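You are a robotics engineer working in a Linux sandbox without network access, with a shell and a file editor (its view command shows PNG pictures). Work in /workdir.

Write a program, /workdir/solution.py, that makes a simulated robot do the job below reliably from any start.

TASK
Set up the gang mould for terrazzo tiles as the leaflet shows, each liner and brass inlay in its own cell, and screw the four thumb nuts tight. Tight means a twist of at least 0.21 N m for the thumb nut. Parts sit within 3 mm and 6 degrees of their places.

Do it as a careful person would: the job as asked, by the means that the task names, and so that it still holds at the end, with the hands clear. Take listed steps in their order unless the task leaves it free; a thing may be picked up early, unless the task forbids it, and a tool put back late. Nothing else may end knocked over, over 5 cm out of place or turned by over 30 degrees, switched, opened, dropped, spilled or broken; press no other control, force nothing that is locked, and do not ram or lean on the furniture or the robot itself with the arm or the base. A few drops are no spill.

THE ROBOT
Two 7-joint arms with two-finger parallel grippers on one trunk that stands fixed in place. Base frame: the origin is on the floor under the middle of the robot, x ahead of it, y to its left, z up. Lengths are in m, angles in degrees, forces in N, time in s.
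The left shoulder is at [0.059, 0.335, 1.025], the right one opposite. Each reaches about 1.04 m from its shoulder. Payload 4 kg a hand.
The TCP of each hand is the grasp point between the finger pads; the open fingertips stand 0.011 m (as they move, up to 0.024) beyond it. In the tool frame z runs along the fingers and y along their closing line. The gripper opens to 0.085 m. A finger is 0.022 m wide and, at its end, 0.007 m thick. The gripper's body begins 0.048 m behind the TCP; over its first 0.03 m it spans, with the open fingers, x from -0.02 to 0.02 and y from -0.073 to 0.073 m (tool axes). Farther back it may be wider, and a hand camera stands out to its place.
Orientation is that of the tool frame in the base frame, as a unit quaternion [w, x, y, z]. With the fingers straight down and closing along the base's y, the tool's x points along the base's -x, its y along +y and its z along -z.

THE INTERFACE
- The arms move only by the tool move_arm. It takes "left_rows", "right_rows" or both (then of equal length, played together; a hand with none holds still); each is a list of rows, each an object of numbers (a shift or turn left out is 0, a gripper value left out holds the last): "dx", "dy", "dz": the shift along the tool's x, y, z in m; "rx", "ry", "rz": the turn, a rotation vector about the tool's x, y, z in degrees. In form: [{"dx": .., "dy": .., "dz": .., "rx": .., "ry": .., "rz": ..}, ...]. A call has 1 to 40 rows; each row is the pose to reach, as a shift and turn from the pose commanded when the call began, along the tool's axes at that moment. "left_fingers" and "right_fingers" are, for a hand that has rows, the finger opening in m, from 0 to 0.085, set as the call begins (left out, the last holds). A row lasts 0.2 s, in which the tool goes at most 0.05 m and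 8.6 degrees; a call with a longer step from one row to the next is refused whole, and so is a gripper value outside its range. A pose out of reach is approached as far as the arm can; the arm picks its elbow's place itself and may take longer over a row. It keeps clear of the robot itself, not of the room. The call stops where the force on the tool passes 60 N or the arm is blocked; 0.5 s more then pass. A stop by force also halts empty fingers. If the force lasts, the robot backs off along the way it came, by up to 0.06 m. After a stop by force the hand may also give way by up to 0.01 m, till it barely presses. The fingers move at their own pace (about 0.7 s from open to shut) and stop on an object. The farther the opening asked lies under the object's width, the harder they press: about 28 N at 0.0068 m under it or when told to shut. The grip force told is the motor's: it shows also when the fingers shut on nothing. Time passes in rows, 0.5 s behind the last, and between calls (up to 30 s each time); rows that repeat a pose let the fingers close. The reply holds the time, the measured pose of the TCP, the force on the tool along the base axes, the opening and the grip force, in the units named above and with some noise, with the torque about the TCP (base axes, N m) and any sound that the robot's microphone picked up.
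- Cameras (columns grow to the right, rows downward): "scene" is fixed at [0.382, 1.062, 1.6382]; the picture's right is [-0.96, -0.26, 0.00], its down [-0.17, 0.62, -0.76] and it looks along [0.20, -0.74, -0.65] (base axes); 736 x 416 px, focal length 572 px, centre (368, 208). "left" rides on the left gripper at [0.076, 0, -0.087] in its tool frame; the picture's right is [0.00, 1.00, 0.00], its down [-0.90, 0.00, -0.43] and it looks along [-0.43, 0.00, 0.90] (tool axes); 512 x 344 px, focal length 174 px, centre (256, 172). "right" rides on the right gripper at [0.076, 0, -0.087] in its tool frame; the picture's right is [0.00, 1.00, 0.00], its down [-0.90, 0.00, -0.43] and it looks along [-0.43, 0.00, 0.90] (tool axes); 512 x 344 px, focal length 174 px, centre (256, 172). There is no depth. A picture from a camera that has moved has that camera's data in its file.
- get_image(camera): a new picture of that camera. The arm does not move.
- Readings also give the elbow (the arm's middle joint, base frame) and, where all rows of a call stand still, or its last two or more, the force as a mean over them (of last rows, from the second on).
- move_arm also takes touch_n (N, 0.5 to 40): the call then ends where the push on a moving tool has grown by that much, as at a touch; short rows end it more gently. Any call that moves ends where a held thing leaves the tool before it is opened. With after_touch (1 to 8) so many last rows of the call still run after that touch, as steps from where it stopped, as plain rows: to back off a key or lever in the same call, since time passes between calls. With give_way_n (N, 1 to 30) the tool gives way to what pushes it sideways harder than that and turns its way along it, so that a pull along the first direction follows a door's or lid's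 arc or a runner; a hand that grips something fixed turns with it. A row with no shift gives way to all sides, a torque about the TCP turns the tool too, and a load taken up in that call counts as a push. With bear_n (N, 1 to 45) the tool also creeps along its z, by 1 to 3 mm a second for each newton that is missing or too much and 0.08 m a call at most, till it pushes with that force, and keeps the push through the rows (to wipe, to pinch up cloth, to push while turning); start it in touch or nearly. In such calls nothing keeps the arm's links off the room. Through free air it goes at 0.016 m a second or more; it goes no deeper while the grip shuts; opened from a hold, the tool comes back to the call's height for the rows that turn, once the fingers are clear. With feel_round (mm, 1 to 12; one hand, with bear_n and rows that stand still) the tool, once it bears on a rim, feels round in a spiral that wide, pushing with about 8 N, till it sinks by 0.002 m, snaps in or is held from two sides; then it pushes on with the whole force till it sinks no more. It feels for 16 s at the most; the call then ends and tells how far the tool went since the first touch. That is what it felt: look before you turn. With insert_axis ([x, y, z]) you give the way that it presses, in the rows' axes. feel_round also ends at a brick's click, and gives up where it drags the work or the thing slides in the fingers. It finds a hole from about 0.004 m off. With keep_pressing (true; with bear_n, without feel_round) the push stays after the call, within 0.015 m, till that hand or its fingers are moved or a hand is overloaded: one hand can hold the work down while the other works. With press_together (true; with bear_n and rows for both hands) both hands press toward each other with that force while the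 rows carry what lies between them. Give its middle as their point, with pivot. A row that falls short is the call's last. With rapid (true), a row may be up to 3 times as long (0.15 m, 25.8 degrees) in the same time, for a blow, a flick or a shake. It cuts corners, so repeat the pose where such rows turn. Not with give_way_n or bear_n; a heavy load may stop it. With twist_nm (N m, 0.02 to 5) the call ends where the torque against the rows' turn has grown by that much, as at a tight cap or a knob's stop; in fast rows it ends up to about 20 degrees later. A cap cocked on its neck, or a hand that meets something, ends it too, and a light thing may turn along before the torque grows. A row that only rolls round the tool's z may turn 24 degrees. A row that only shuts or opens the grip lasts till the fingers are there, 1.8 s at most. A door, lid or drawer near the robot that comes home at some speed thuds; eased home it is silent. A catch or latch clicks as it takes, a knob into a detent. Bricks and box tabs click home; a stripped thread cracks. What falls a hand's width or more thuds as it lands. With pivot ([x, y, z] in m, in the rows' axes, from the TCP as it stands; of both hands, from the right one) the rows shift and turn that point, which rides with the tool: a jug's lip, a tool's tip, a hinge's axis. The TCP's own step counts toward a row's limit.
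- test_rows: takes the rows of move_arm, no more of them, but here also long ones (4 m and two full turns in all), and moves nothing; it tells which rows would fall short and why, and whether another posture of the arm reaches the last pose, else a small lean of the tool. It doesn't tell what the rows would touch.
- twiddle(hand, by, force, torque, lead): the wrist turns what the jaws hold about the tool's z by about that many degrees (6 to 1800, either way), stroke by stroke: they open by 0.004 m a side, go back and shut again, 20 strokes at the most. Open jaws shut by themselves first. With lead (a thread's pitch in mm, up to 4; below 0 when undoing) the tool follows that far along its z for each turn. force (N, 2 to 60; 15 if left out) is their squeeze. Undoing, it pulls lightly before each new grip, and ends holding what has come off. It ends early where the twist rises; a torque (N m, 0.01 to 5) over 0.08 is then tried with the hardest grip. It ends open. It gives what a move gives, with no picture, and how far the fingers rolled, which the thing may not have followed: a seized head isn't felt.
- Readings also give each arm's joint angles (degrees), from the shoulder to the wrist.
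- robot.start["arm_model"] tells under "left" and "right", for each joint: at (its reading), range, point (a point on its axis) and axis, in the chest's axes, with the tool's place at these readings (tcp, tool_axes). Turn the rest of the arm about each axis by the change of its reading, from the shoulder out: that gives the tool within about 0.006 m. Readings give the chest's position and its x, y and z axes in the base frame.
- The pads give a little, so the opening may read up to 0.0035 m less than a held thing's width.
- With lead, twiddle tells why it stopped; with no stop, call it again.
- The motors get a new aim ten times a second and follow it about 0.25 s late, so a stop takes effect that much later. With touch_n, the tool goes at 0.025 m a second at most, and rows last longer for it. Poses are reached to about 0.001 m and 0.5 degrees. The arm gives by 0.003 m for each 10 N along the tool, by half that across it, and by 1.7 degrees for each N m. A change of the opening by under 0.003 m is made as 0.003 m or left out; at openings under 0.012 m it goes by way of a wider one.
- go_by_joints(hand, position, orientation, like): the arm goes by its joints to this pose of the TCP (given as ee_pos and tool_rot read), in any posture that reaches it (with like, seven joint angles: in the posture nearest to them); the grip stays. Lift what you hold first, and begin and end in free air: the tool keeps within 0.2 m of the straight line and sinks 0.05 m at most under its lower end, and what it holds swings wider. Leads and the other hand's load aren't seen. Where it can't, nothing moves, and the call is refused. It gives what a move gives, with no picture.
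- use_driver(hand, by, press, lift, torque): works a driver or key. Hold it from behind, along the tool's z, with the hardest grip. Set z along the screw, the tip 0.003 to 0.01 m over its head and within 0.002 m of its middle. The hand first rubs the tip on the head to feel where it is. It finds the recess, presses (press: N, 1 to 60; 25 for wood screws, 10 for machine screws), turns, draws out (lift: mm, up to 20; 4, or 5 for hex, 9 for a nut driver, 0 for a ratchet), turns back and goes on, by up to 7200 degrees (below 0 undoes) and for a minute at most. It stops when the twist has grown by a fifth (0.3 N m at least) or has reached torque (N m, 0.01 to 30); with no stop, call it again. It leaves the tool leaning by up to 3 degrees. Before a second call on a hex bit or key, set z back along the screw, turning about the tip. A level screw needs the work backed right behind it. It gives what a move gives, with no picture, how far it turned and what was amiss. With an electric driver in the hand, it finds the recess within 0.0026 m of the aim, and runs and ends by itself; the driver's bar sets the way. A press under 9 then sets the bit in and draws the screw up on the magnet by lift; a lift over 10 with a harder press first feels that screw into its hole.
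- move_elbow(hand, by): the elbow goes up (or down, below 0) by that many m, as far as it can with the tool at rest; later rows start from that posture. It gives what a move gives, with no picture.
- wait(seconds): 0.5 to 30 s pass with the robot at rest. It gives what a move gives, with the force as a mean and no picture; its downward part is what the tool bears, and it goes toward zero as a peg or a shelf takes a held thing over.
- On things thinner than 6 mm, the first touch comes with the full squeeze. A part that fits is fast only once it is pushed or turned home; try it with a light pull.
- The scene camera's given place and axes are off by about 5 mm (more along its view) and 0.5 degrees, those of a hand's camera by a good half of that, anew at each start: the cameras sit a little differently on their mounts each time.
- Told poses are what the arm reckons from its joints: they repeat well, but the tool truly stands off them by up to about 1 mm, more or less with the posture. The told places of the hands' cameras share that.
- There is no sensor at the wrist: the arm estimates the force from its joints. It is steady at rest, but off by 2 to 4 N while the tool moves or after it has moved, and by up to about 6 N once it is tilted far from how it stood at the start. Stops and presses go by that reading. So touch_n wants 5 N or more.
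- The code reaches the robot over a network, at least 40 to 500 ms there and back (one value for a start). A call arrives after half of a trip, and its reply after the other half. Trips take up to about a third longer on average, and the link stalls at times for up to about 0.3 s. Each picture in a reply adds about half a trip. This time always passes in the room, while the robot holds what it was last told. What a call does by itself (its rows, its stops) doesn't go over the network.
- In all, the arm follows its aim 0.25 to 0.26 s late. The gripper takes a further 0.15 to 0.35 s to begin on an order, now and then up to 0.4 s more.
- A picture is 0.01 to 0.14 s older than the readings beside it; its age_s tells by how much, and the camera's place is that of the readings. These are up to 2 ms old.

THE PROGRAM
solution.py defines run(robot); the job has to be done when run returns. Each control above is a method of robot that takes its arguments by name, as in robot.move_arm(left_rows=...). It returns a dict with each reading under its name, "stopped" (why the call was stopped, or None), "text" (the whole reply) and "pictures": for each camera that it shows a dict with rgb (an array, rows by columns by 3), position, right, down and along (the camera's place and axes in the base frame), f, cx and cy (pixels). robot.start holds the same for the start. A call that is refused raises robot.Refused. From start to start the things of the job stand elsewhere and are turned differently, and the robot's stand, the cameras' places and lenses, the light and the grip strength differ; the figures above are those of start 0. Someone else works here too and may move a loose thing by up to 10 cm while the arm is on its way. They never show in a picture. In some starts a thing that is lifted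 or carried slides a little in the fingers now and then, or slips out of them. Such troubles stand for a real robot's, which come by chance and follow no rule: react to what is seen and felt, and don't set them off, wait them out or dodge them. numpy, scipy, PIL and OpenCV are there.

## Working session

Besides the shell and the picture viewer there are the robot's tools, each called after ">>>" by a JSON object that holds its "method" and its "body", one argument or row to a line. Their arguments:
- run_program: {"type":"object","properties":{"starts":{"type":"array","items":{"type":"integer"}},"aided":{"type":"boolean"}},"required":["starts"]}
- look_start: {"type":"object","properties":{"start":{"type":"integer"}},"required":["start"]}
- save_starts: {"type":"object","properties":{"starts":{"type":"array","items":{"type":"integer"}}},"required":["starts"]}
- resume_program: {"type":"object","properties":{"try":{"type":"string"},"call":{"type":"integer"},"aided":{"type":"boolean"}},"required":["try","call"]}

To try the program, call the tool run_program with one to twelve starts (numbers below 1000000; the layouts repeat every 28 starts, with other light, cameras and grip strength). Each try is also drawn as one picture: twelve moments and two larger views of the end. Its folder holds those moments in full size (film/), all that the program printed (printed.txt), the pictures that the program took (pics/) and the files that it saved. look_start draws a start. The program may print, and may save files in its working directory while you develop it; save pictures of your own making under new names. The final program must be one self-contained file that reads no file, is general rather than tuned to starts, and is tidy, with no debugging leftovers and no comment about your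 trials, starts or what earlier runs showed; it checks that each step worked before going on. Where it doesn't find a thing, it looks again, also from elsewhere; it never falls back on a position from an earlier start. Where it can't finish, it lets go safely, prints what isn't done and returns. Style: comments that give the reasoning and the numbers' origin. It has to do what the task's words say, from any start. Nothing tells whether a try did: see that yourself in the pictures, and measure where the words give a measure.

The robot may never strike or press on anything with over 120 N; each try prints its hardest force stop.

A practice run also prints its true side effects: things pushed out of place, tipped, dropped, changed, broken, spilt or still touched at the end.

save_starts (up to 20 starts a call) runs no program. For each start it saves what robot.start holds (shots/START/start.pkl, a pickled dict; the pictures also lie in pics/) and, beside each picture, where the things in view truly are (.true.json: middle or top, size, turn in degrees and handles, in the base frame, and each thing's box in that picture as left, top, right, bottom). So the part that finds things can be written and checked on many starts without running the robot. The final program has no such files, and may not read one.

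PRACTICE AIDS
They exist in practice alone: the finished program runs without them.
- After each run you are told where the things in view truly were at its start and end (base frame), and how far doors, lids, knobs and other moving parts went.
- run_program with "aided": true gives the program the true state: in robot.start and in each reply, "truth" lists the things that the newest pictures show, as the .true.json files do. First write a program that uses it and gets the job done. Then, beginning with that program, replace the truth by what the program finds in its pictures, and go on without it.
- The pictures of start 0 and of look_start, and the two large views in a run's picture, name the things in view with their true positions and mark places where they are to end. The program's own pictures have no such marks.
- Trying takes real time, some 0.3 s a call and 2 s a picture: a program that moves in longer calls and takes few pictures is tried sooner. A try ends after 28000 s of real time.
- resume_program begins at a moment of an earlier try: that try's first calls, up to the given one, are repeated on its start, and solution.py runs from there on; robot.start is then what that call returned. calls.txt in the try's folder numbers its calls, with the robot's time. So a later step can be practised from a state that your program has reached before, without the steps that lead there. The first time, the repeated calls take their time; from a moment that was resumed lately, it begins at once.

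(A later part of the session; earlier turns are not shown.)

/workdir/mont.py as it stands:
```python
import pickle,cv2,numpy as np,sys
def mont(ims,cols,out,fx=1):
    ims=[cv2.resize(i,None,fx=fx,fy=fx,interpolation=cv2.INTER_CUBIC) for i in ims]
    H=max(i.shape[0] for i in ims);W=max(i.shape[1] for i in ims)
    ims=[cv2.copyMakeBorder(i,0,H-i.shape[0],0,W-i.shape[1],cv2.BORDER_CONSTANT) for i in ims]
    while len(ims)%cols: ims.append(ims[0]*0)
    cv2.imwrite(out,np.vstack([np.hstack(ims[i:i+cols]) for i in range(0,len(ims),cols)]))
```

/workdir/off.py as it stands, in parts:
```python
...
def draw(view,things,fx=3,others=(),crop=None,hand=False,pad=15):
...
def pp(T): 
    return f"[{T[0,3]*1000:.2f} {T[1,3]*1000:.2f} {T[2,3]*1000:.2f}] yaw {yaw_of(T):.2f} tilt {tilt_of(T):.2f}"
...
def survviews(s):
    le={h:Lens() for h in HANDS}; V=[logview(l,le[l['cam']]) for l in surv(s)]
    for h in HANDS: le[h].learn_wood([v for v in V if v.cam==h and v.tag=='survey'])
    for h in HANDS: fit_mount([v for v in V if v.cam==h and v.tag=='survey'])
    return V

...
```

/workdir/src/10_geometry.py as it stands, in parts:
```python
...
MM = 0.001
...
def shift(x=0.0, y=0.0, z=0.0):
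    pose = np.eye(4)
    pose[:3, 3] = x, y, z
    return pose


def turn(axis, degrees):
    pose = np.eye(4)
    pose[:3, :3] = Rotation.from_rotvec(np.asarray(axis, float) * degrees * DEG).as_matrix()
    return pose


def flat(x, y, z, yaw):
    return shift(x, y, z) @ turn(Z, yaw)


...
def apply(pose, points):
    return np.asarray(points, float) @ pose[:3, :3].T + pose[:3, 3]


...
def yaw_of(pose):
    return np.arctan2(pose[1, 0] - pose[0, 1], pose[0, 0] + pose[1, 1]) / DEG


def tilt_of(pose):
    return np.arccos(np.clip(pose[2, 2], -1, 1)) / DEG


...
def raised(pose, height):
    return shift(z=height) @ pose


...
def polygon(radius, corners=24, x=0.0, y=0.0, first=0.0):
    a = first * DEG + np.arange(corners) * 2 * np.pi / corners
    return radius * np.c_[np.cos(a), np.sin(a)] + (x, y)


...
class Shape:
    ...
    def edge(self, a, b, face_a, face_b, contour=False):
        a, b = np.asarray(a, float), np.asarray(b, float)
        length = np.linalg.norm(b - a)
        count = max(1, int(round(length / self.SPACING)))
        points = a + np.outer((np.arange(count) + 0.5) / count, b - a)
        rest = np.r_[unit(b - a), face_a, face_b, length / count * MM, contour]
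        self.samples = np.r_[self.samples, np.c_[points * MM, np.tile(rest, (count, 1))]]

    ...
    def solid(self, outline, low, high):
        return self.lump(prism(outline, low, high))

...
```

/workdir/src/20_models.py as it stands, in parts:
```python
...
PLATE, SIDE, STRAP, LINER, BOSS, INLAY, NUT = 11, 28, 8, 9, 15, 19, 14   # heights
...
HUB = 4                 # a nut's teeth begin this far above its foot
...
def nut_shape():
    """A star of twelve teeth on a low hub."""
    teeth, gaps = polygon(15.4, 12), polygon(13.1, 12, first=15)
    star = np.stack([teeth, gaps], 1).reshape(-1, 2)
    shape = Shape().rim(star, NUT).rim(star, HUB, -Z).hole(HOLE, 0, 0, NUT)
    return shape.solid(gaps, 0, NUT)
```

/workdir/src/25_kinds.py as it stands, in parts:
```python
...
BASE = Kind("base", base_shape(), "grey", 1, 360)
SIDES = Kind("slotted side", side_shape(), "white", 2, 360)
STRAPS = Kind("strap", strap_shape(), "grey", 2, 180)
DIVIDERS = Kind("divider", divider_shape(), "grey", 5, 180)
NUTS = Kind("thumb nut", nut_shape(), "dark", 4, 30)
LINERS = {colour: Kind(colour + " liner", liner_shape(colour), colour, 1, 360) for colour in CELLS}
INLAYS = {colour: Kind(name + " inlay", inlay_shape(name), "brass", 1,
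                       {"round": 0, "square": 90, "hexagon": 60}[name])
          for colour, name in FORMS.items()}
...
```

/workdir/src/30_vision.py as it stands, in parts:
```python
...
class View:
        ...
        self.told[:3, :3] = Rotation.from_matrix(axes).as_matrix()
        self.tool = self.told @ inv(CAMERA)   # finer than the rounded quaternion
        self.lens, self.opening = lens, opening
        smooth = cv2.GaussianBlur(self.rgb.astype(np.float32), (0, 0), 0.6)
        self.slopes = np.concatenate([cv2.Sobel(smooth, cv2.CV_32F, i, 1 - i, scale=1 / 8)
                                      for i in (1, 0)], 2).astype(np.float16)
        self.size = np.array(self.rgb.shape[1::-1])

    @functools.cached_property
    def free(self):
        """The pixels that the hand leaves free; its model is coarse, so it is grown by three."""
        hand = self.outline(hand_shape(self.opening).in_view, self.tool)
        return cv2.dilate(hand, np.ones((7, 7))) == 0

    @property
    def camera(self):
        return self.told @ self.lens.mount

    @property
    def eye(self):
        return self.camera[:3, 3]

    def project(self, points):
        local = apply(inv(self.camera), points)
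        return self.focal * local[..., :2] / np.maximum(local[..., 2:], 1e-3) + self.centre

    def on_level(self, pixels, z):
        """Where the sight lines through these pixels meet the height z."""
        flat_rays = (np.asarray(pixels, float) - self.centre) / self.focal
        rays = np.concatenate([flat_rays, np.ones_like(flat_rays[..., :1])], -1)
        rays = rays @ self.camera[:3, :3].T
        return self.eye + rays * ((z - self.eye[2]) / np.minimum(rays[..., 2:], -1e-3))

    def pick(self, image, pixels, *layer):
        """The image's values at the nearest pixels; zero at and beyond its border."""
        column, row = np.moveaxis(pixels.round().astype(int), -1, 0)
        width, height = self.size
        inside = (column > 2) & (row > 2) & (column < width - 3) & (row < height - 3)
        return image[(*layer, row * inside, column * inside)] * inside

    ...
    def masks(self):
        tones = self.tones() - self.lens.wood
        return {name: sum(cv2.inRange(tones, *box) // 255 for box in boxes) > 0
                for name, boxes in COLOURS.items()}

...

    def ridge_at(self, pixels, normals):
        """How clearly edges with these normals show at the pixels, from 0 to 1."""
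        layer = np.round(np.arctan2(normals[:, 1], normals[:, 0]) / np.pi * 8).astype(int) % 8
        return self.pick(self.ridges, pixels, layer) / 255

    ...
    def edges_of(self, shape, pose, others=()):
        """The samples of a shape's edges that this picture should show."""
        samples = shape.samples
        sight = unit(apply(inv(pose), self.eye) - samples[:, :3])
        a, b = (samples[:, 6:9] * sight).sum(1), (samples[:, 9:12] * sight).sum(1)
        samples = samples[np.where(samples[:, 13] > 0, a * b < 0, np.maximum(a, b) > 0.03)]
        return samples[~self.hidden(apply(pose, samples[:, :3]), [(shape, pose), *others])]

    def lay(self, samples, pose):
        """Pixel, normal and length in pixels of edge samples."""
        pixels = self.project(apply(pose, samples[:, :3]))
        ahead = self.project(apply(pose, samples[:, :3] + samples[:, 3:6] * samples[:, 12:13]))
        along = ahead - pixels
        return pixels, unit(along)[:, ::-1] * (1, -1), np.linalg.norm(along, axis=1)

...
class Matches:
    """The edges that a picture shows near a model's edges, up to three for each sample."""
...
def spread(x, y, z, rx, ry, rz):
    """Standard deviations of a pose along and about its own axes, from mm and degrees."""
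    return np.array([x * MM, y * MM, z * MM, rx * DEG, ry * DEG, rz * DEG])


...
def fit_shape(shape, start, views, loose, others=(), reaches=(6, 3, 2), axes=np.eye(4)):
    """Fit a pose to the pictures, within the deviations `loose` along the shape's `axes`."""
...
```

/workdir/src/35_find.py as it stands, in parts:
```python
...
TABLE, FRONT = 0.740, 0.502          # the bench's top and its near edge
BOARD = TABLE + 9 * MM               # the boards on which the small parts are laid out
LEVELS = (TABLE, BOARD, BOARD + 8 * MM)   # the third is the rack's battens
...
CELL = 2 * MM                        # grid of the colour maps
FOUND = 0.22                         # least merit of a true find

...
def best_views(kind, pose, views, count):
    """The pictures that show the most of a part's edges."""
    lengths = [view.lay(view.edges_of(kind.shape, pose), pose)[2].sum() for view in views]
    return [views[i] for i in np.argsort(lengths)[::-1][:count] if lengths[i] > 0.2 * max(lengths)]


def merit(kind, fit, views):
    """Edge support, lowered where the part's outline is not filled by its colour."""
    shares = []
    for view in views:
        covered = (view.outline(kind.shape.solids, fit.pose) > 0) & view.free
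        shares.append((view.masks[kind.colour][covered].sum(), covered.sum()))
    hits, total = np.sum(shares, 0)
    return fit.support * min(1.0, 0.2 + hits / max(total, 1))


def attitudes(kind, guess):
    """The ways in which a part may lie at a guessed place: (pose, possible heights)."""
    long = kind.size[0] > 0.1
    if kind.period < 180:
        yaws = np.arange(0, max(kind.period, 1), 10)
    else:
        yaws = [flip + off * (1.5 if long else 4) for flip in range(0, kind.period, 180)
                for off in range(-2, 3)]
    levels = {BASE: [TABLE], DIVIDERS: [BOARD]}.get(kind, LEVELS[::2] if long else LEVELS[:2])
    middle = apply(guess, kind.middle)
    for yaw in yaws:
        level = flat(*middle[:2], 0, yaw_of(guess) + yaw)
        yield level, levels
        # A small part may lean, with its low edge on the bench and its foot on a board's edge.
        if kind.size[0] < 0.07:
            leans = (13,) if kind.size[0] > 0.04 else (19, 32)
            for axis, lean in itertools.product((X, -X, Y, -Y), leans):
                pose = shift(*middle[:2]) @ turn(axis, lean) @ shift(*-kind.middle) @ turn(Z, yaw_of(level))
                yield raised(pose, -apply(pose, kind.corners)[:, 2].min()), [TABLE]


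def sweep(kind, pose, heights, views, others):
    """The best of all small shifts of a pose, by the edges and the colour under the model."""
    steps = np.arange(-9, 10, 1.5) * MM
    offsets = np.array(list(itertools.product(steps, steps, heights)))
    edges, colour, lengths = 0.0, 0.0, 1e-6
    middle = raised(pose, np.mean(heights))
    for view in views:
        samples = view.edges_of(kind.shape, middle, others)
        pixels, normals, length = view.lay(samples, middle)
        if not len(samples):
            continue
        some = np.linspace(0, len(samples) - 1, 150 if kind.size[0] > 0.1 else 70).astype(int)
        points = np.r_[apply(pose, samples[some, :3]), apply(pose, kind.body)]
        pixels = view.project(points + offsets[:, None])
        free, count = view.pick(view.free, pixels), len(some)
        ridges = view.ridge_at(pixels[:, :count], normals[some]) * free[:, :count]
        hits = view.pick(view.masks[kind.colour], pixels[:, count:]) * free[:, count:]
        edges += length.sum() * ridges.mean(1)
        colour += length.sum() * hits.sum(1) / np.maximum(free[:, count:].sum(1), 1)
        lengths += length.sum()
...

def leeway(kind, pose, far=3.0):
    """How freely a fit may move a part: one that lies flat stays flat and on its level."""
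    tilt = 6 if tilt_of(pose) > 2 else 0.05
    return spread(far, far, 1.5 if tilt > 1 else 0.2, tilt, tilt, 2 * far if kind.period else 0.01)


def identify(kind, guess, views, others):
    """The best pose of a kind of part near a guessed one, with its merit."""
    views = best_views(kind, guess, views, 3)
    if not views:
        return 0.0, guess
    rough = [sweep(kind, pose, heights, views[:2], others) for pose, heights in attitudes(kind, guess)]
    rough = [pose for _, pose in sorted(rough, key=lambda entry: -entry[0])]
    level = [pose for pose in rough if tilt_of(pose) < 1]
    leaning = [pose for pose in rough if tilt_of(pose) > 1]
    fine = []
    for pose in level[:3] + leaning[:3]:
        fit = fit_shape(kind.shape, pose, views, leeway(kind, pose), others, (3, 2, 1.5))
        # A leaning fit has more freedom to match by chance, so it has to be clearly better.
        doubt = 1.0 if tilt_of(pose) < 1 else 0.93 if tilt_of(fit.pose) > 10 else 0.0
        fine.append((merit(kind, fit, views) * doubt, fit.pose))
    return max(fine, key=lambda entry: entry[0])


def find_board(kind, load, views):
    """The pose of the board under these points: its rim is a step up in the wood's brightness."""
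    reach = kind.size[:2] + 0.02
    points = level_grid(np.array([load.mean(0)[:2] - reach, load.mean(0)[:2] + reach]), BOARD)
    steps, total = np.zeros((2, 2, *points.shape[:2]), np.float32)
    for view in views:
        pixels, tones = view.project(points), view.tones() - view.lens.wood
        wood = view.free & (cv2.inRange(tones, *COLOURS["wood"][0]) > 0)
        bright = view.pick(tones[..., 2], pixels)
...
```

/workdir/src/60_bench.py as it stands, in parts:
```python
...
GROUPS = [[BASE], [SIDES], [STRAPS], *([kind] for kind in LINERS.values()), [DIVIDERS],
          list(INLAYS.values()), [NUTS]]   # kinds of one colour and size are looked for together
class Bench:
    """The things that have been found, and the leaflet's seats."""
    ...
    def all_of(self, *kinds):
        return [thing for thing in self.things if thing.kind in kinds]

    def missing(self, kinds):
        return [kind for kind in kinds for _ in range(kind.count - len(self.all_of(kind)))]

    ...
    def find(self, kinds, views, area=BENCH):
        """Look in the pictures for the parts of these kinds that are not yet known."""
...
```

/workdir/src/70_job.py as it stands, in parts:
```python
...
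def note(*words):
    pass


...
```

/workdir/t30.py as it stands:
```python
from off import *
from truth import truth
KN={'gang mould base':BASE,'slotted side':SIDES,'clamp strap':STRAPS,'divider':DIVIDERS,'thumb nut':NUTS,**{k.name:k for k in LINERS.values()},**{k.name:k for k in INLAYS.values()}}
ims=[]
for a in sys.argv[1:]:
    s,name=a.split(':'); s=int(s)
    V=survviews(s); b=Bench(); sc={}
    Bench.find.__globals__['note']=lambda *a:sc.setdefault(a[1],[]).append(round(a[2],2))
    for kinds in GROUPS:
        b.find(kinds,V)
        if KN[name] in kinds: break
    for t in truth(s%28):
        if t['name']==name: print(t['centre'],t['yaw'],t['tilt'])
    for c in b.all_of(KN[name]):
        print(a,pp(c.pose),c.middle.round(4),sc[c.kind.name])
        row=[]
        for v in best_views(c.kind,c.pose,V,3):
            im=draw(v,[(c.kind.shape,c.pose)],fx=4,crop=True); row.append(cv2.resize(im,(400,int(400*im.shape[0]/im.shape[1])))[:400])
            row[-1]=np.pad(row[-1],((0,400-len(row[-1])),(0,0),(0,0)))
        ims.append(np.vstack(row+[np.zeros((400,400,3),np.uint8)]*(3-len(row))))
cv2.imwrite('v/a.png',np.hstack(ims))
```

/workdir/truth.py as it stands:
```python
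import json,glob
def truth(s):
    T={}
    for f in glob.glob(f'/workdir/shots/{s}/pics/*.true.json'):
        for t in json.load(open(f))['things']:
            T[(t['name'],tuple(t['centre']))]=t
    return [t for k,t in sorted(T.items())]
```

View /workdir/v/a.png

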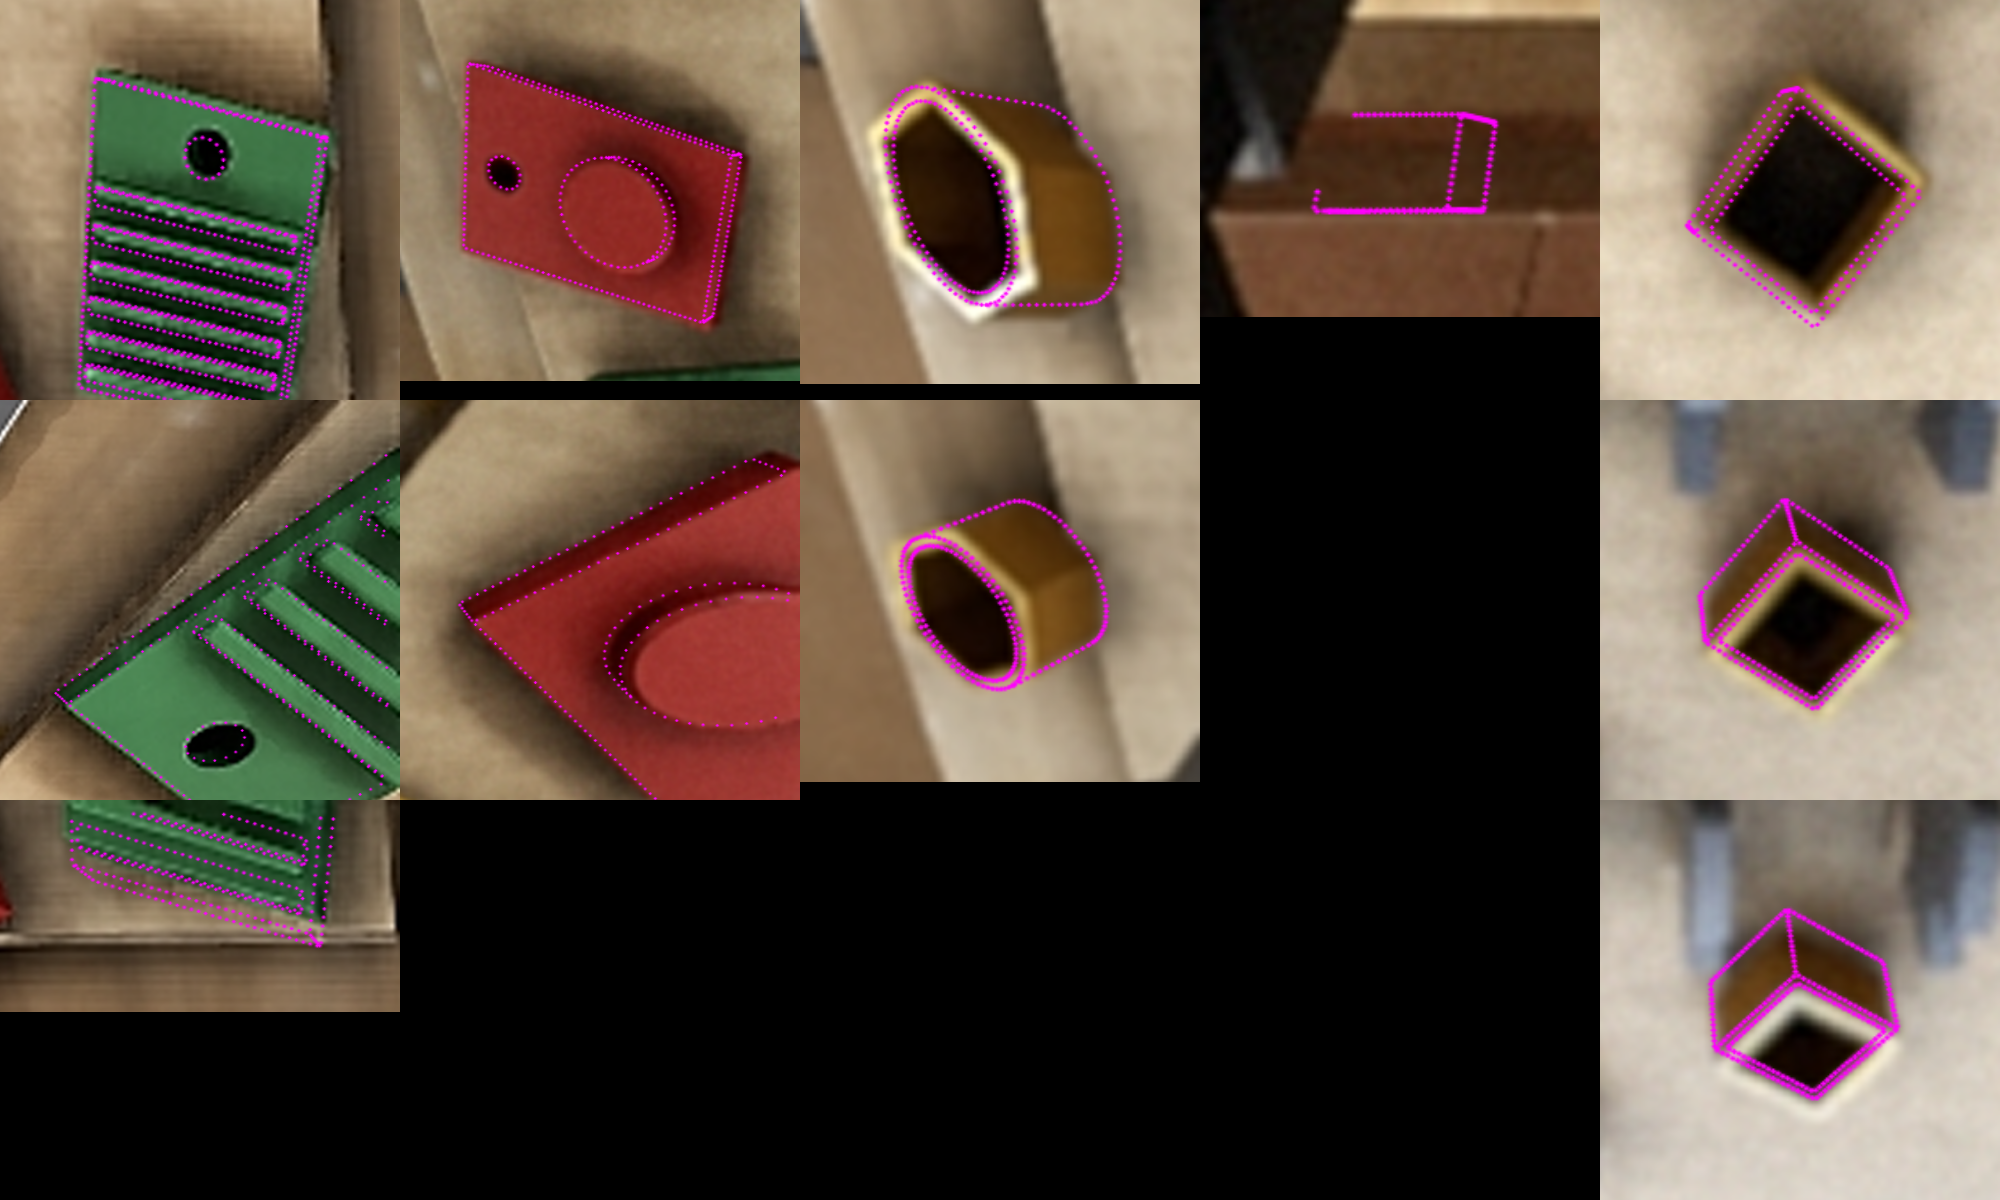

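```bash
cd /workdir; python3 - <<'E'
p='src/30_vision.py'; s=open(p).read()
a=s.index("    @functools.cached_property\n    def ridges"); b=s.index("    def ridge_at")
s=s[:a]+'''    @functools.cached_property
    def crests(self):
        """For eight directions: how clear an edge runs through each pixel, from 0 to 255."""
        slopes, layers = self.slopes.astype(np.float32), []
        grid = np.stack(np.meshgrid(*map(np.arange, self.size)), -1).astype(np.float32)
        normals = polygon(1, 16)[:8].astype(np.float32)
        steep = [np.linalg.norm(slopes[..., :3] * x + slopes[..., 3:] * y, axis=-1) for x, y in normals]
        for i, across in enumerate(steep):
            ahead, behind = (cv2.remap(across, grid + s * normals[i], None, cv2.INTER_LINEAR)
                             for s in (1, -1))
            peak = (across >= np.maximum(ahead, behind)) & (across > 1.5 * steep[i - 4])
            layers.append(peak * (across > Matches.FAINT) * across / (across + Matches.CLEAR))
        return (np.array(layers) * 255).astype(np.uint8)

    @functools.cached_property
    def ridges(self):
        """The crests, widened by a pixel on each side for a coarse search."""
        return np.array([cv2.add(cv2.dilate(layer, np.ones((3, 3))) // 2, cv2.blur(layer, (3, 3)))
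                         for layer in self.crests])

'''+s[b:]
open(p,'w').write(s)

p='src/35_find.py'; s=open(p).read()
a=s.index("def merit("); b=s.index("def attitudes")
s=s[:a]+'''def merit(kind, fit, views, others):
    """A fit's support, lowered where the pictures show other colours or edges within its outline."""
    sums = np.full(4, 1e-6)
    for view in views:
        outline, free = view.outline(kind.shape.solids, fit.pose), view.free.copy()
        for shape, pose in others:
            if pose[2, 3] + shape.middles[:, 2].max() > fit.pose[2, 3]:
                free &= (view.outline(shape.solids, pose) == 0)
        drawn = np.zeros_like(outline)
        samples = view.edges_of(kind.shape, fit.pose, others)
        for share in np.linspace(-0.5, 0.5, 5):
            points = samples[:, :3] + share * samples[:, 3:6] * samples[:, 12:13]
            column, row = view.project(apply(fit.pose, points)).round().astype(int).clip(0, view.size - 1).T
            drawn[row, column] = 1
        covered, near = (outline > 0) & view.free, (cv2.dilate(outline, np.ones((7, 7))) > 0) & free
        edges, explained = view.crests[:, near].max(0) ** 2.0, cv2.dilate(drawn, np.ones((3, 3)))[near]
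        sums += (view.masks[kind.colour][covered].sum(), covered.sum(), edges @ explained, edges.sum())
    note("m", fit.support, sums[0] / sums[1], sums[2] / sums[3])
    return fit.support * min(1.0, 0.2 + sums[0] / sums[1]) * sums[2] / sums[3]


'''+s[b:]
a=s.index("def attitudes"); b=s.index("def leeway")
s=s[:a]+'''def attitudes(kind, guess):
    """The ways in which a part may lie at a guessed place, in groups of like poses."""
    long = kind.size[0] > 0.1
    if kind.period < 180:
        yaws = np.arange(0, max(kind.period, 1), 10)
    else:
        yaws = [flip + off * (1.5 if long else 4) for flip in range(0, kind.period, 180)
                for off in range(-2, 3)]
    middle = apply(guess, kind.middle)
    turns = [turn(Z, yaw_of(guess) + yaw) for yaw in yaws]
    for level in {BASE: [TABLE], DIVIDERS: [BOARD]}.get(kind, LEVELS[::2] if long else LEVELS[:2]):
        yield [shift(*middle[:2], level) @ spin for spin in turns]
    # A small part may lean, with its low edge on the bench and its foot on a board's edge.
    for lean in () if kind.size[0] > 0.07 else (13,) if kind.size[0] > 0.04 else (19, 32):
        poses = [shift(*middle[:2]) @ turn(axis, lean) @ shift(*-kind.middle) @ spin
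                 for axis in (X, -X, Y, -Y) for spin in turns]
        yield [raised(pose, TABLE - apply(pose, kind.corners)[:, 2].min()) for pose in poses]


def lattice(first, second, reach=(9, 9)):
    """Shifts along two directions, 1.5 mm apart, up to so many mm."""
    steps = [np.arange(-far, far + 0.1, 1.5) * MM for far in reach]
    return np.array(list(itertools.product(*steps))) @ [first, second]


def sweep(kind, poses, offsets, views, others):
    """The poses, each at its best offset by the edges and the colour under the model, best first."""
    scores = []
    for pose in poses:
        edges, colour, lengths = np.zeros(len(offsets)), 0.0, 1e-6
        for view in views:
            samples = view.edges_of(kind.shape, pose, others)
            if not len(samples):
                continue
            _, normals, length = view.lay(samples, pose)
            count = 150 if kind.size[0] > 0.1 else 70
            some = np.linspace(0, len(samples) - 1, count).astype(int)
            pixels = view.project(apply(pose, np.r_[samples[some, :3], kind.body]) + offsets[:, None])
            free = view.pick(view.free, pixels)
            ridges = view.ridge_at(pixels[:, :count], normals[some]) * free[:, :count]
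            hits = view.pick(view.masks[kind.colour], pixels[:, count:]) * free[:, count:]
            edges += length.sum() * ridges.mean(1)
            colour += length.sum() * hits.sum(1) / np.maximum(free[:, count:].sum(1), 1)
            lengths += length.sum()
        scores.append(edges / lengths * (0.3 + colour / lengths))
    return [shift(*offsets[scores[i].argmax()]) @ poses[i] for i in np.argsort(-np.max(scores, 1))]


'''+s[b:]
a=s.index("def identify"); b=s.index("def find_board")
s=s[:a]+'''def identify(kind, guess, views, others):
    """The best pose of a kind of part near a guessed one, with its merit."""
    views, finds = best_views(kind, guess, views, 3), [(0.0, guess)]
    for poses in attitudes(kind, guess) if views else ():
        for pose in sweep(kind, poses, lattice(X, Y), views, others)[:2]:
            fit = fit_shape(kind.shape, pose, views, leeway(kind, pose), others, (3, 2, 1.5))
            # A leaning fit has more freedom to match by chance, so it has to be clearly better.
            doubt = 1.0 if tilt_of(pose) < 1 else 0.93 if tilt_of(fit.pose) > 10 else 0.0
            finds.append((merit(kind, fit, views, others) * doubt, fit.pose))
    return max(finds, key=lambda entry: entry[0])


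'''+s[b:]
s=s.replace("FOUND = 0.22 ","FOUND = 0.12 ")
open(p,'w').write(s)
E
cat > t25.py <<'E'
from off import *
from truth import truth
import time
KN={'gang mould base':BASE,'slotted side':SIDES,'clamp strap':STRAPS,'divider':DIVIDERS,'thumb nut':NUTS,**{k.name:k for k in LINERS.values()},**{k.name:k for k in INLAYS.values()}}
G=Bench.find.__globals__; _id=G['identify']; ALL=[]
def ident(k,*a):
    r=_id(k,*a); ALL.append((k,*r)); return r
G['identify']=ident
for s in map(int,sys.argv[1:]):
    V=survviews(s); b=Bench(); sc={}; t0=time.time(); ALL.clear()
    G['note']=lambda *a:sc.setdefault(a[1],[]).append(round(a[2],2)) if a[0]=='found' else None
    for kinds in GROUPS: b.find(kinds,V)
    bad=[]
    for t in truth(s%28):
        C=b.all_of(KN[t['name']])
        if not C: continue
        c=min(C,key=lambda c:np.linalg.norm(c.middle-t['centre'])); d=np.linalg.norm(c.middle-t['centre'])*1e3
        if d>3.3 or abs(tilt_of(c.pose)-t['tilt'])>4: bad.append((t['name'],float(round(d,1)),round(tilt_of(c.pose)),t['tilt']))
    false={}
    for k,m,p in ALL:
        if all(np.linalg.norm(t.pose[:3,3]-p[:3,3])>.005 for t in b.all_of(k)): false[k.name]=max(false.get(k.name,0),m)
    print(s,len(b.things),[k.name for G_ in GROUPS for k in b.missing(G_)],bad,round(time.time()-t0),'\n   ',' '.join(f"{k[:3]} {min(v)*100:.0f}/{false.get(k,0)*100:.0f}" for k,v in sorted(sc.items())),flush=True)
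E
(python3 t25.py 0 1 2 3 7 8 > o1.txt &  python3 t25.py 11 13 14 19 22 24 > o2.txt; wait); cat o1.txt o2.txt
```

```text
0 21 [] [] 20 
    bas 32/3 blu 55/8 div 20/5 gre 31/0 hex 33/33 red 45/0 rou 41/30 slo 48/4 squ 46/31 str 49/5 thu 32/14 yel 29/0
1 21 [] [] 22 
    bas 29/2 blu 24/9 div 20/7 gre 38/8 hex 39/32 red 27/0 rou 45/34 slo 44/3 squ 41/22 str 50/9 thu 16/13 yel 42/0
2 21 [] [('square inlay', 1.5, 30, 25)] 21 
    bas 30/2 blu 50/8 div 19/6 gre 54/0 hex 38/31 red 30/0 rou 39/31 slo 31/3 squ 43/29 str 49/10 thu 44/13 yel 29/0
3 21 [] [] 19 
    bas 29/2 blu 40/8 div 16/8 gre 42/0 hex 33/25 red 32/0 rou 31/29 slo 36/4 squ 33/23 str 37/8 thu 29/12 yel 26/0
7 21 [] [('green liner', 9.5, 0, 0), ('red liner', 3.8, 12, 13)] 21 
    bas 33/2 blu 44/7 div 17/6 gre 32/0 hex 35/28 red 42/0 rou 38/34 slo 46/7 squ 44/26 str 47/4 thu 22/11 yel 43/0
8 21 [] [] 20 
    bas 34/3 blu 41/8 div 28/7 gre 50/0 hex 38/33 red 39/0 rou 42/32 slo 50/4 squ 40/21 str 37/9 thu 47/17 yel 35/0
11 21 [] [] 20 
    bas 31/2 blu 46/9 div 25/4 gre 42/0 hex 40/35 red 31/0 rou 48/35 slo 35/6 squ 42/25 str 55/7 thu 52/15 yel 37/0
13 21 [] [('clamp strap', 3.8, 0, 0), ('slotted side', 3.3, 0, 0)] 20 
    bas 16/2 blu 24/8 div 15/5 gre 46/0 hex 38/21 red 30/0 rou 28/30 slo 38/7 squ 26/22 str 38/8 thu 47/13 yel 29/0
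14 21 [] [] 21 
    bas 21/2 blu 29/8 div 17/5 gre 39/0 hex 44/40 red 30/0 rou 50/39 slo 45/6 squ 38/25 str 45/8 thu 46/12 yel 43/0
19 21 [] [('divider', 3.4, 0, 0)] 20 
    bas 25/2 blu 46/7 div 19/8 gre 45/0 hex 37/30 red 33/0 rou 36/32 slo 43/6 squ 31/28 str 37/8 thu 13/11 yel 32/0
22 21 [] [] 22 
    bas 28/1 blu 45/9 div 20/7 gre 39/0 hex 34/38 red 37/0 rou 46/26 slo 37/4 squ 46/25 str 47/5 thu 49/18 yel 34/4
24 21 [] [('round inlay', 3.6, 24, 22), ('slotted side', 1.5, 0, 5), ('square inlay', 4.5, 14, 0)] 20 
    bas 28/2 blu 52/6 div 12/6 gre 37/0 hex 23/22 red 37/0 rou 27/23 slo 18/9 squ 26/18 str 41/3 thu 38/10 yel 48/0
```

```bash
cd /workdir; sed -i "s/lambda \*a:sc.setdefault(a\[1\],\[\]).append(round(a\[2\],2))/lambda *a:sc.setdefault(a[1],[]).append(round(a[2],2)) if a[0]=='found' else None/; s/for c in b.all_of(KN\[name\]):/for c in b.all_of(KN[name])[-1:]:/" t30.py; python3 t30.py "7:green liner" "1:thumb nut" "19:thumb nut" "22:hexagon inlay" "24:divider"
```

```text
[0.559, 0.014, 0.755] 177.0 0
7:green liner [554.99 15.33 740.96] yaw 177.07 tilt 0.02 [0.555  0.0153 0.7465] [np.float64(0.32)]
1:thumb nut [542.61 -421.35 745.90] yaw -2.05 tilt 34.99 [ 0.5386 -0.4209  0.7516] [np.float64(0.56), np.float64(0.42), np.float64(0.39), np.float64(0.16)]
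19:thumb nut [537.61 -247.07 745.05] yaw 10.27 tilt 27.80 [ 0.5344 -0.2474  0.7512] [np.float64(0.48), np.float64(0.43), np.float64(0.27), np.float64(0.13)]
[0.82, -0.296, 0.758] 101.0 0
22:hexagon inlay [819.86 -295.04 748.95] yaw 41.08 tilt 0.00 [ 0.8199 -0.295   0.7585] [np.float64(0.34)]
[0.585, -0.095, 0.77] -90.0 0
[0.635, -0.095, 0.77] -90.0 0
[0.685, -0.095, 0.77] -90.0 0
[0.735, -0.095, 0.77] -90.0 0
[0.785, -0.095, 0.77] -90.0 0
24:divider [784.31 -93.99 749.11] yaw 89.85 tilt 0.00 [ 0.7843 -0.094   0.7696] [np.float64(0.28), np.float64(0.26), np.float64(0.18), np.float64(0.17), np.float64(0.12)]
```

View /workdir/v/a.png

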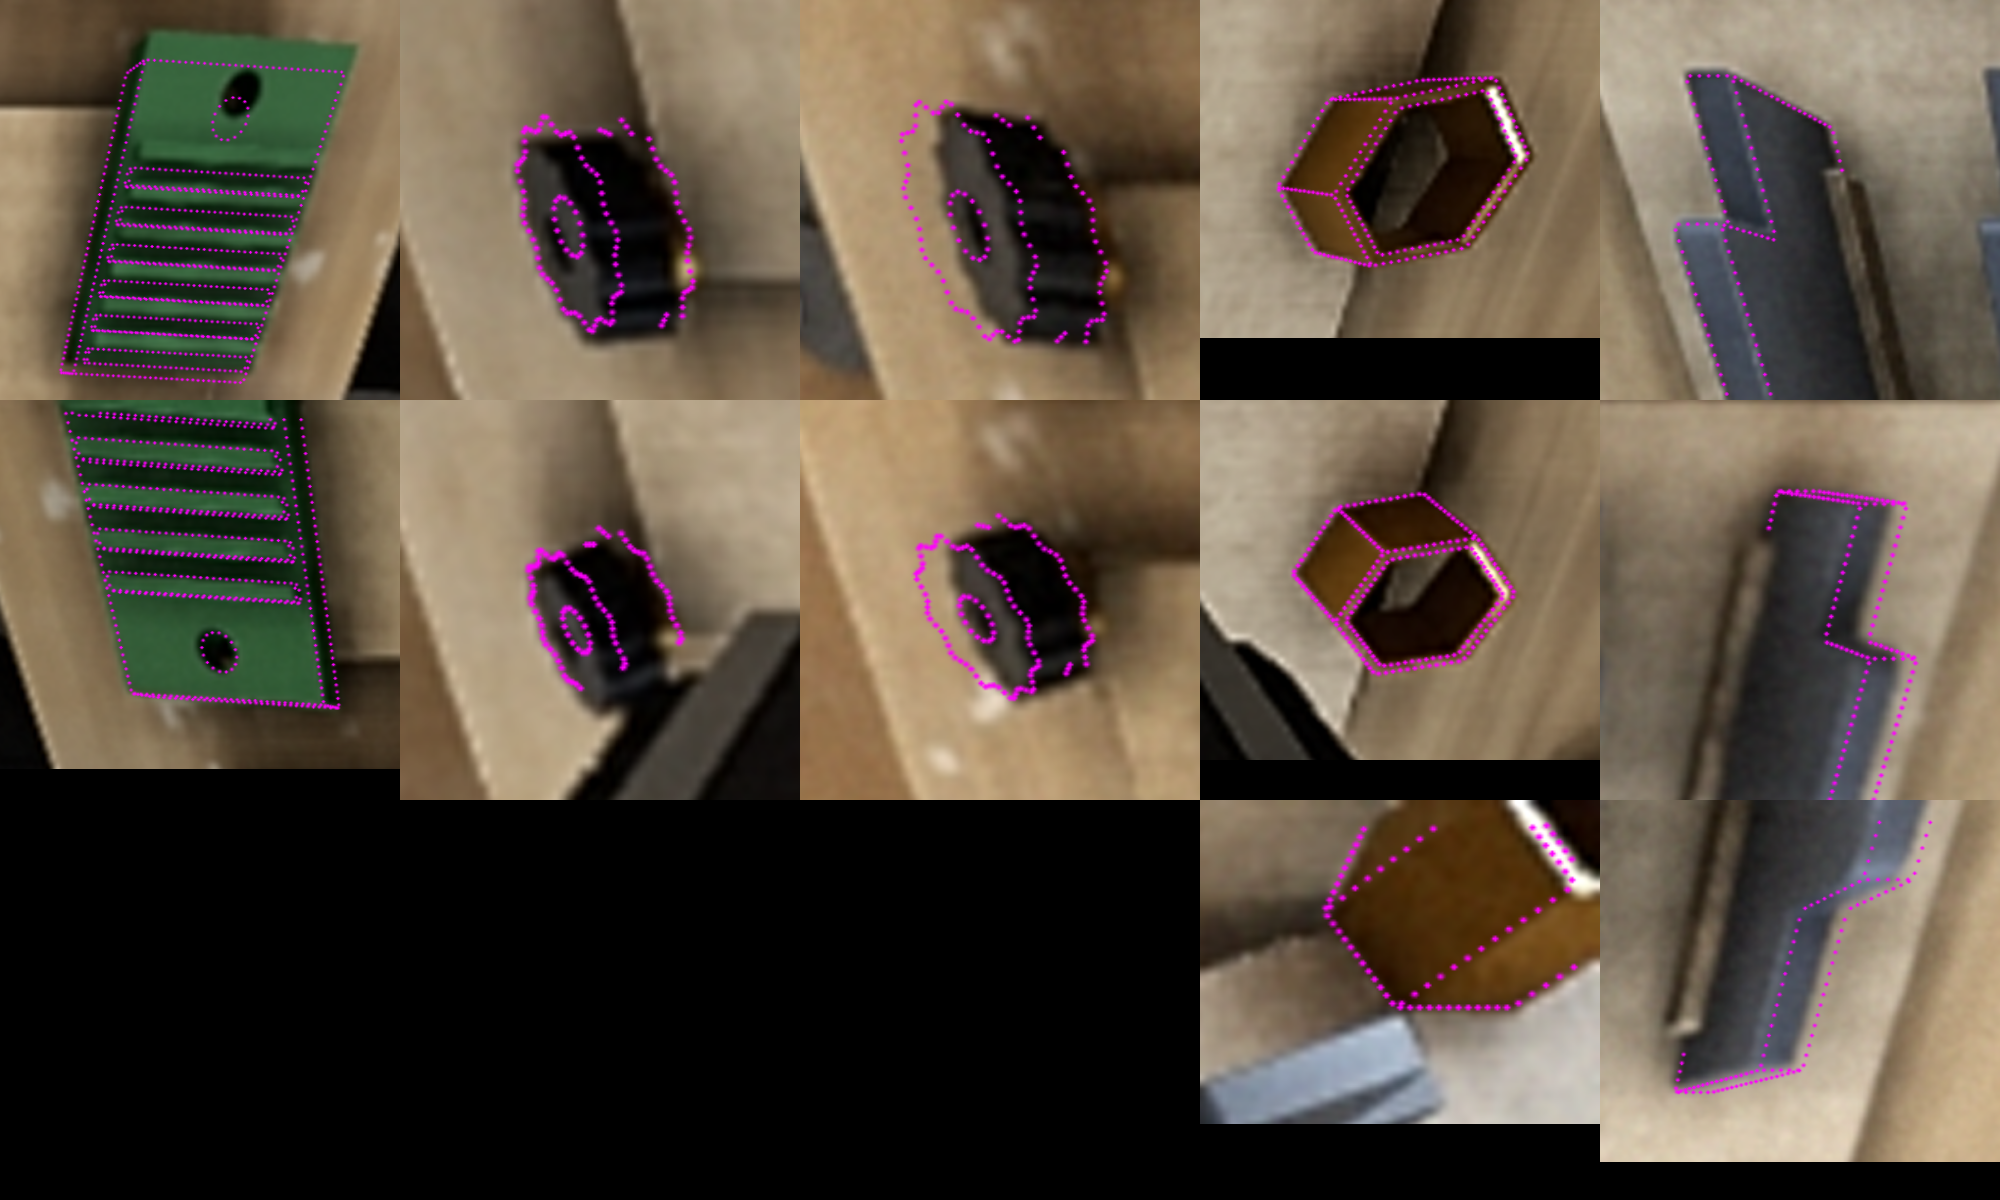

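```bash
cd /workdir; python3 - <<'E'
p='src/20_models.py'; s=open(p).read()
s=s.replace("    return shape.solid(gaps, 0, NUT)","    return shape.solid(polygon(13.5, 12), HUB, NUT).solid(polygon(7, 8), 0, HUB)")
open(p,'w').write(s)
p='src/35_find.py'; s=open(p).read()
s=s.replace('''    """The pictures that show the most of a part's edges."""
    lengths = [view.lay(view.edges_of(kind.shape, pose), pose)[2].sum() for view in views]
    return [views[i] for i in np.argsort(lengths)[::-1][:count] if lengths[i] > 0.2 * max(lengths)]
''','''    """The pictures that show the most of a part's edges; of one hand, as the two differ a little."""
    lengths = [view.lay(view.edges_of(kind.shape, pose), pose)[2].sum() for view in views]
    best = [views[i] for i in np.argsort(lengths)[::-1] if lengths[i] > 0.12 * max(lengths)]
    return [view for view in best if view.lens is best[0].lens][:count]
''')
s=s.replace("else (19, 32):","else (19, 30, 42):")
s=s.replace('''def leeway(kind, pose, far=3.0):
    """How freely a fit may move a part: one that lies flat stays flat and on its level."""
    tilt = 6 if tilt_of(pose) > 2 else 0.05
    return spread(far, far, 1.5 if tilt > 1 else 0.2, tilt, tilt, 2 * far if kind.period else 0.01)''','''def leeway(kind, pose, height):
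    """How freely a fit may move a part: one that lies flat stays flat, and near its level."""
    tilt, height = (6, 1.5) if tilt_of(pose) > 2 else (0.05, height)
    return spread(3, 3, height, tilt, tilt, 6 if kind.period else 0.01)''')
s=s.replace("leeway(kind, pose), others","leeway(kind, pose, 1.0), others")
open(p,'w').write(s)
E
(python3 t25.py 0 1 2 3 7 8 > o1.txt &  python3 t25.py 11 13 14 19 22 24 > o2.txt; wait); cat o1.txt o2.txt
```

```text
0 21 [] [('divider', 5.1, 0, 0), ('divider', 5.5, 0, 0), ('green liner', 3.4, 0, 0)] 21 
    bas 31/3 blu 55/8 div 25/5 gre 33/0 hex 38/39 red 45/0 rou 52/31 slo 48/4 squ 46/30 str 49/5 thu 34/20 yel 30/0
1 21 [] [('divider', 6.5, 0, 0), ('red liner', 4.5, 0, 0)] 23 
    bas 30/2 blu 27/9 div 26/7 gre 46/6 hex 39/32 red 32/0 rou 46/34 slo 55/4 squ 42/22 str 50/9 thu 28/21 yel 50/0
2 21 [] [('divider', 7.3, 0, 0), ('square inlay', 1.5, 30, 25)] 23 
    bas 27/2 blu 50/8 div 20/6 gre 52/0 hex 38/31 red 36/0 rou 40/30 slo 48/3 squ 43/29 str 49/10 thu 48/34 yel 37/0
3 21 [] [('divider', 4.7, 0, 0), ('divider', 6.2, 0, 0), ('green liner', 3.3, 0, 0), ('slotted side', 6.9, 0, 0)] 21 
    bas 30/3 blu 40/8 div 20/8 gre 43/0 hex 33/31 red 38/0 rou 42/29 slo 36/4 squ 37/23 str 37/8 thu 35/31 yel 25/0
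7 21 [] [('divider', 7.1, 0, 0), ('green liner', 6.8, 0, 0)] 23 
    bas 32/2 blu 45/7 div 20/5 gre 48/0 hex 37/28 red 45/0 rou 38/35 slo 46/9 squ 43/26 str 47/5 thu 30/28 yel 43/0
8 21 [] [] 21 
    bas 35/3 blu 43/7 div 28/7 gre 50/0 hex 38/38 red 50/0 rou 48/32 slo 50/4 squ 42/22 str 37/9 thu 49/15 yel 48/0
11 21 [] [('divider', 4.2, 0, 0), ('divider', 3.8, 0, 0)] 22 
    bas 31/3 blu 46/9 div 28/4 gre 42/0 hex 44/40 red 32/0 rou 47/33 slo 53/6 squ 46/25 str 55/8 thu 54/24 yel 40/0
13 21 [] [('clamp strap', 3.8, 0, 0), ('divider', 6.1, 0, 0), ('divider', 7.4, 0, 0), ('red liner', 3.9, 0, 0), ('slotted side', 3.3, 0, 0)] 21 
    bas 25/3 blu 35/8 div 22/5 gre 46/0 hex 38/21 red 39/0 rou 33/30 slo 51/8 squ 39/22 str 39/9 thu 48/26 yel 33/0
14 21 [] [('divider', 3.9, 0, 0)] 22 
    bas 27/2 blu 36/8 div 18/5 gre 38/0 hex 44/40 red 35/0 rou 50/40 slo 45/7 squ 40/26 str 45/10 thu 49/21 yel 43/0
19 21 [] [('divider', 3.7, 0, 0), ('green liner', 3.5, 0, 0), ('square inlay', 3.3, 0, 0)] 21 
    bas 23/2 blu 47/7 div 17/8 gre 46/0 hex 37/28 red 37/0 rou 37/32 slo 59/11 squ 34/30 str 38/8 thu 32/31 yel 33/0
22 21 [] [('divider', 4.4, 0, 0)] 24 
    bas 32/1 blu 45/9 div 24/7 gre 40/0 hex 36/40 red 34/0 rou 51/29 slo 45/5 squ 46/26 str 47/5 thu 51/20 yel 35/4
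24 21 [] [('round inlay', 526.2, 37, 22), ('slotted side', 3.7, 0, 5), ('square inlay', 6.3, 0, 0)] 21 
    bas 28/2 blu 52/6 div 28/6 gre 41/0 hex 24/26 red 47/0 rou 30/28 slo 19/9 squ 30/29 str 41/4 thu 41/13 yel 48/0
```

```bash
cd /workdir; cat > t31.py <<'E'
from off import *
from truth import truth
KN={'gang mould base':BASE,'slotted side':SIDES,'clamp strap':STRAPS,'divider':DIVIDERS,**{k.name:k for k in LINERS.values()},**{k.name:k for k in INLAYS.values()}}
name=sys.argv[1]; ims=[]
for s in map(int,sys.argv[2:]):
    V=survviews(s); T=truth(s)
    things=[(KN[t['name']],flat(*t['centre'],t['yaw'])@shift(*-KN[t['name']].middle)) for t in T if not t['tilt'] and t['name'] in KN]
    for k,p in things:
        if k is not KN[name]: continue
        oth=[(a.shape,q) for a,q in things if q is not p and np.linalg.norm(q[:3,3]-p[:3,3])<.15]
        vs=best_views(k,p,V,3)
        f=fit_shape(k.shape,p,vs,leeway(k,p,1.0),oth,(3,2,1.5))
        m,q=identify(k,p,V,oth)
        G=identify.__globals__; G['note']=lambda *a:None
        print(s,pp(p),'from truth',(f.pose[:3,3]-p[:3,3]).round(4)*1e3,round(merit(k,f,vs,oth),2),'ident',(q[:3,3]-p[:3,3]).round(4)*1e3,round(m,2),len(vs))
        if np.linalg.norm(q[:3,3]-p[:3,3])>.004 and len(ims)<4:
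            row=[]
            for pose in (f.pose,q):
              for v in vs[:2]:
                im=draw(v,[(k.shape,pose)],fx=4,crop=True); sc=400/max(im.shape[:2]); im=cv2.resize(im,None,fx=sc,fy=sc)
                row.append(np.pad(im,((0,400-im.shape[0]),(0,400-im.shape[1]),(0,0))))
            ims.append(np.hstack(row+[row[0]*0]*(4-len(row))))
if ims: cv2.imwrite('v/a.png',np.vstack(ims))
E
python3 t31.py divider 0 2 13
```

```text
0 [585.00 -195.00 749.50] yaw -90.00 tilt 0.00 from truth [-0.3  0.9 -0.4] 0.29 ident [-0.3  0.9 -0.5] 0.3 3
0 [635.00 -195.00 749.50] yaw -90.00 tilt 0.00 from truth [-0.4  1.  -0.4] 0.25 ident [-0.4  1.  -0.6] 0.25 3
0 [685.00 -195.00 749.50] yaw -90.00 tilt 0.00 from truth [-0.3 -0.9  0.3] 0.29 ident [-0.4 -1.4 -0.2] 0.29 2
0 [735.00 -195.00 749.50] yaw -90.00 tilt 0.00 from truth [-0.5 -4.  -2.6] 0.25 ident [-0.5 -4.2 -2.8] 0.25 3
0 [785.00 -195.00 749.50] yaw -90.00 tilt 0.00 from truth [ 0.9 -4.6 -2.8] 0.3 ident [ 0.9 -4.6 -2.8] 0.3 3
2 [585.00 -245.00 749.50] yaw -90.00 tilt 0.00 from truth [ 0.   1.1 -0.8] 0.27 ident [-0.1  1.1 -0.9] 0.27 3
2 [635.00 -245.00 749.50] yaw -90.00 tilt 0.00 from truth [0.  1.4 0.3] 0.26 ident [-0.   1.3  0. ] 0.26 3
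2 [685.00 -245.00 749.50] yaw -90.00 tilt 0.00 from truth [ 0.1  1.4 -0.4] 0.23 ident [ 0.1  1.4 -0.5] 0.23 3
2 [735.00 -245.00 749.50] yaw -90.00 tilt 0.00 from truth [ 1.3 -5.7 -2.4] 0.31 ident [ 2.  -5.2 -2.2] 0.32 3
2 [785.00 -245.00 749.50] yaw -90.00 tilt 0.00 from truth [ 2.5 -6.  -2.6] 0.31 ident [ 2.6 -6.2 -2.7] 0.32 3
13 [585.00 -245.00 749.50] yaw -90.00 tilt 0.00 from truth [ 0.2  0.6 -1.3] 0.32 ident [ 0.1  0.6 -1.4] 0.32 3
13 [635.00 -245.00 749.50] yaw -90.00 tilt 0.00 from truth [-1.5 -1.8  0.1] 0.35 ident [-1.8 -2.7 -0.6] 0.35 1
13 [685.00 -245.00 749.50] yaw -90.00 tilt 0.00 from truth [-1.5 -1.7  0.2] 0.26 ident [-1.6 -2.3 -0.2] 0.26 2
13 [735.00 -245.00 749.50] yaw -90.00 tilt 0.00 from truth [ 1.5 -4.6 -3.6] 0.21 ident [ 1.6 -4.7 -3.6] 0.21 3
13 [785.00 -245.00 749.50] yaw -90.00 tilt 0.00 from truth [-0.1 -6.5 -3.1] 0.29 ident [-0.  -6.7 -3.1] 0.29 3
```

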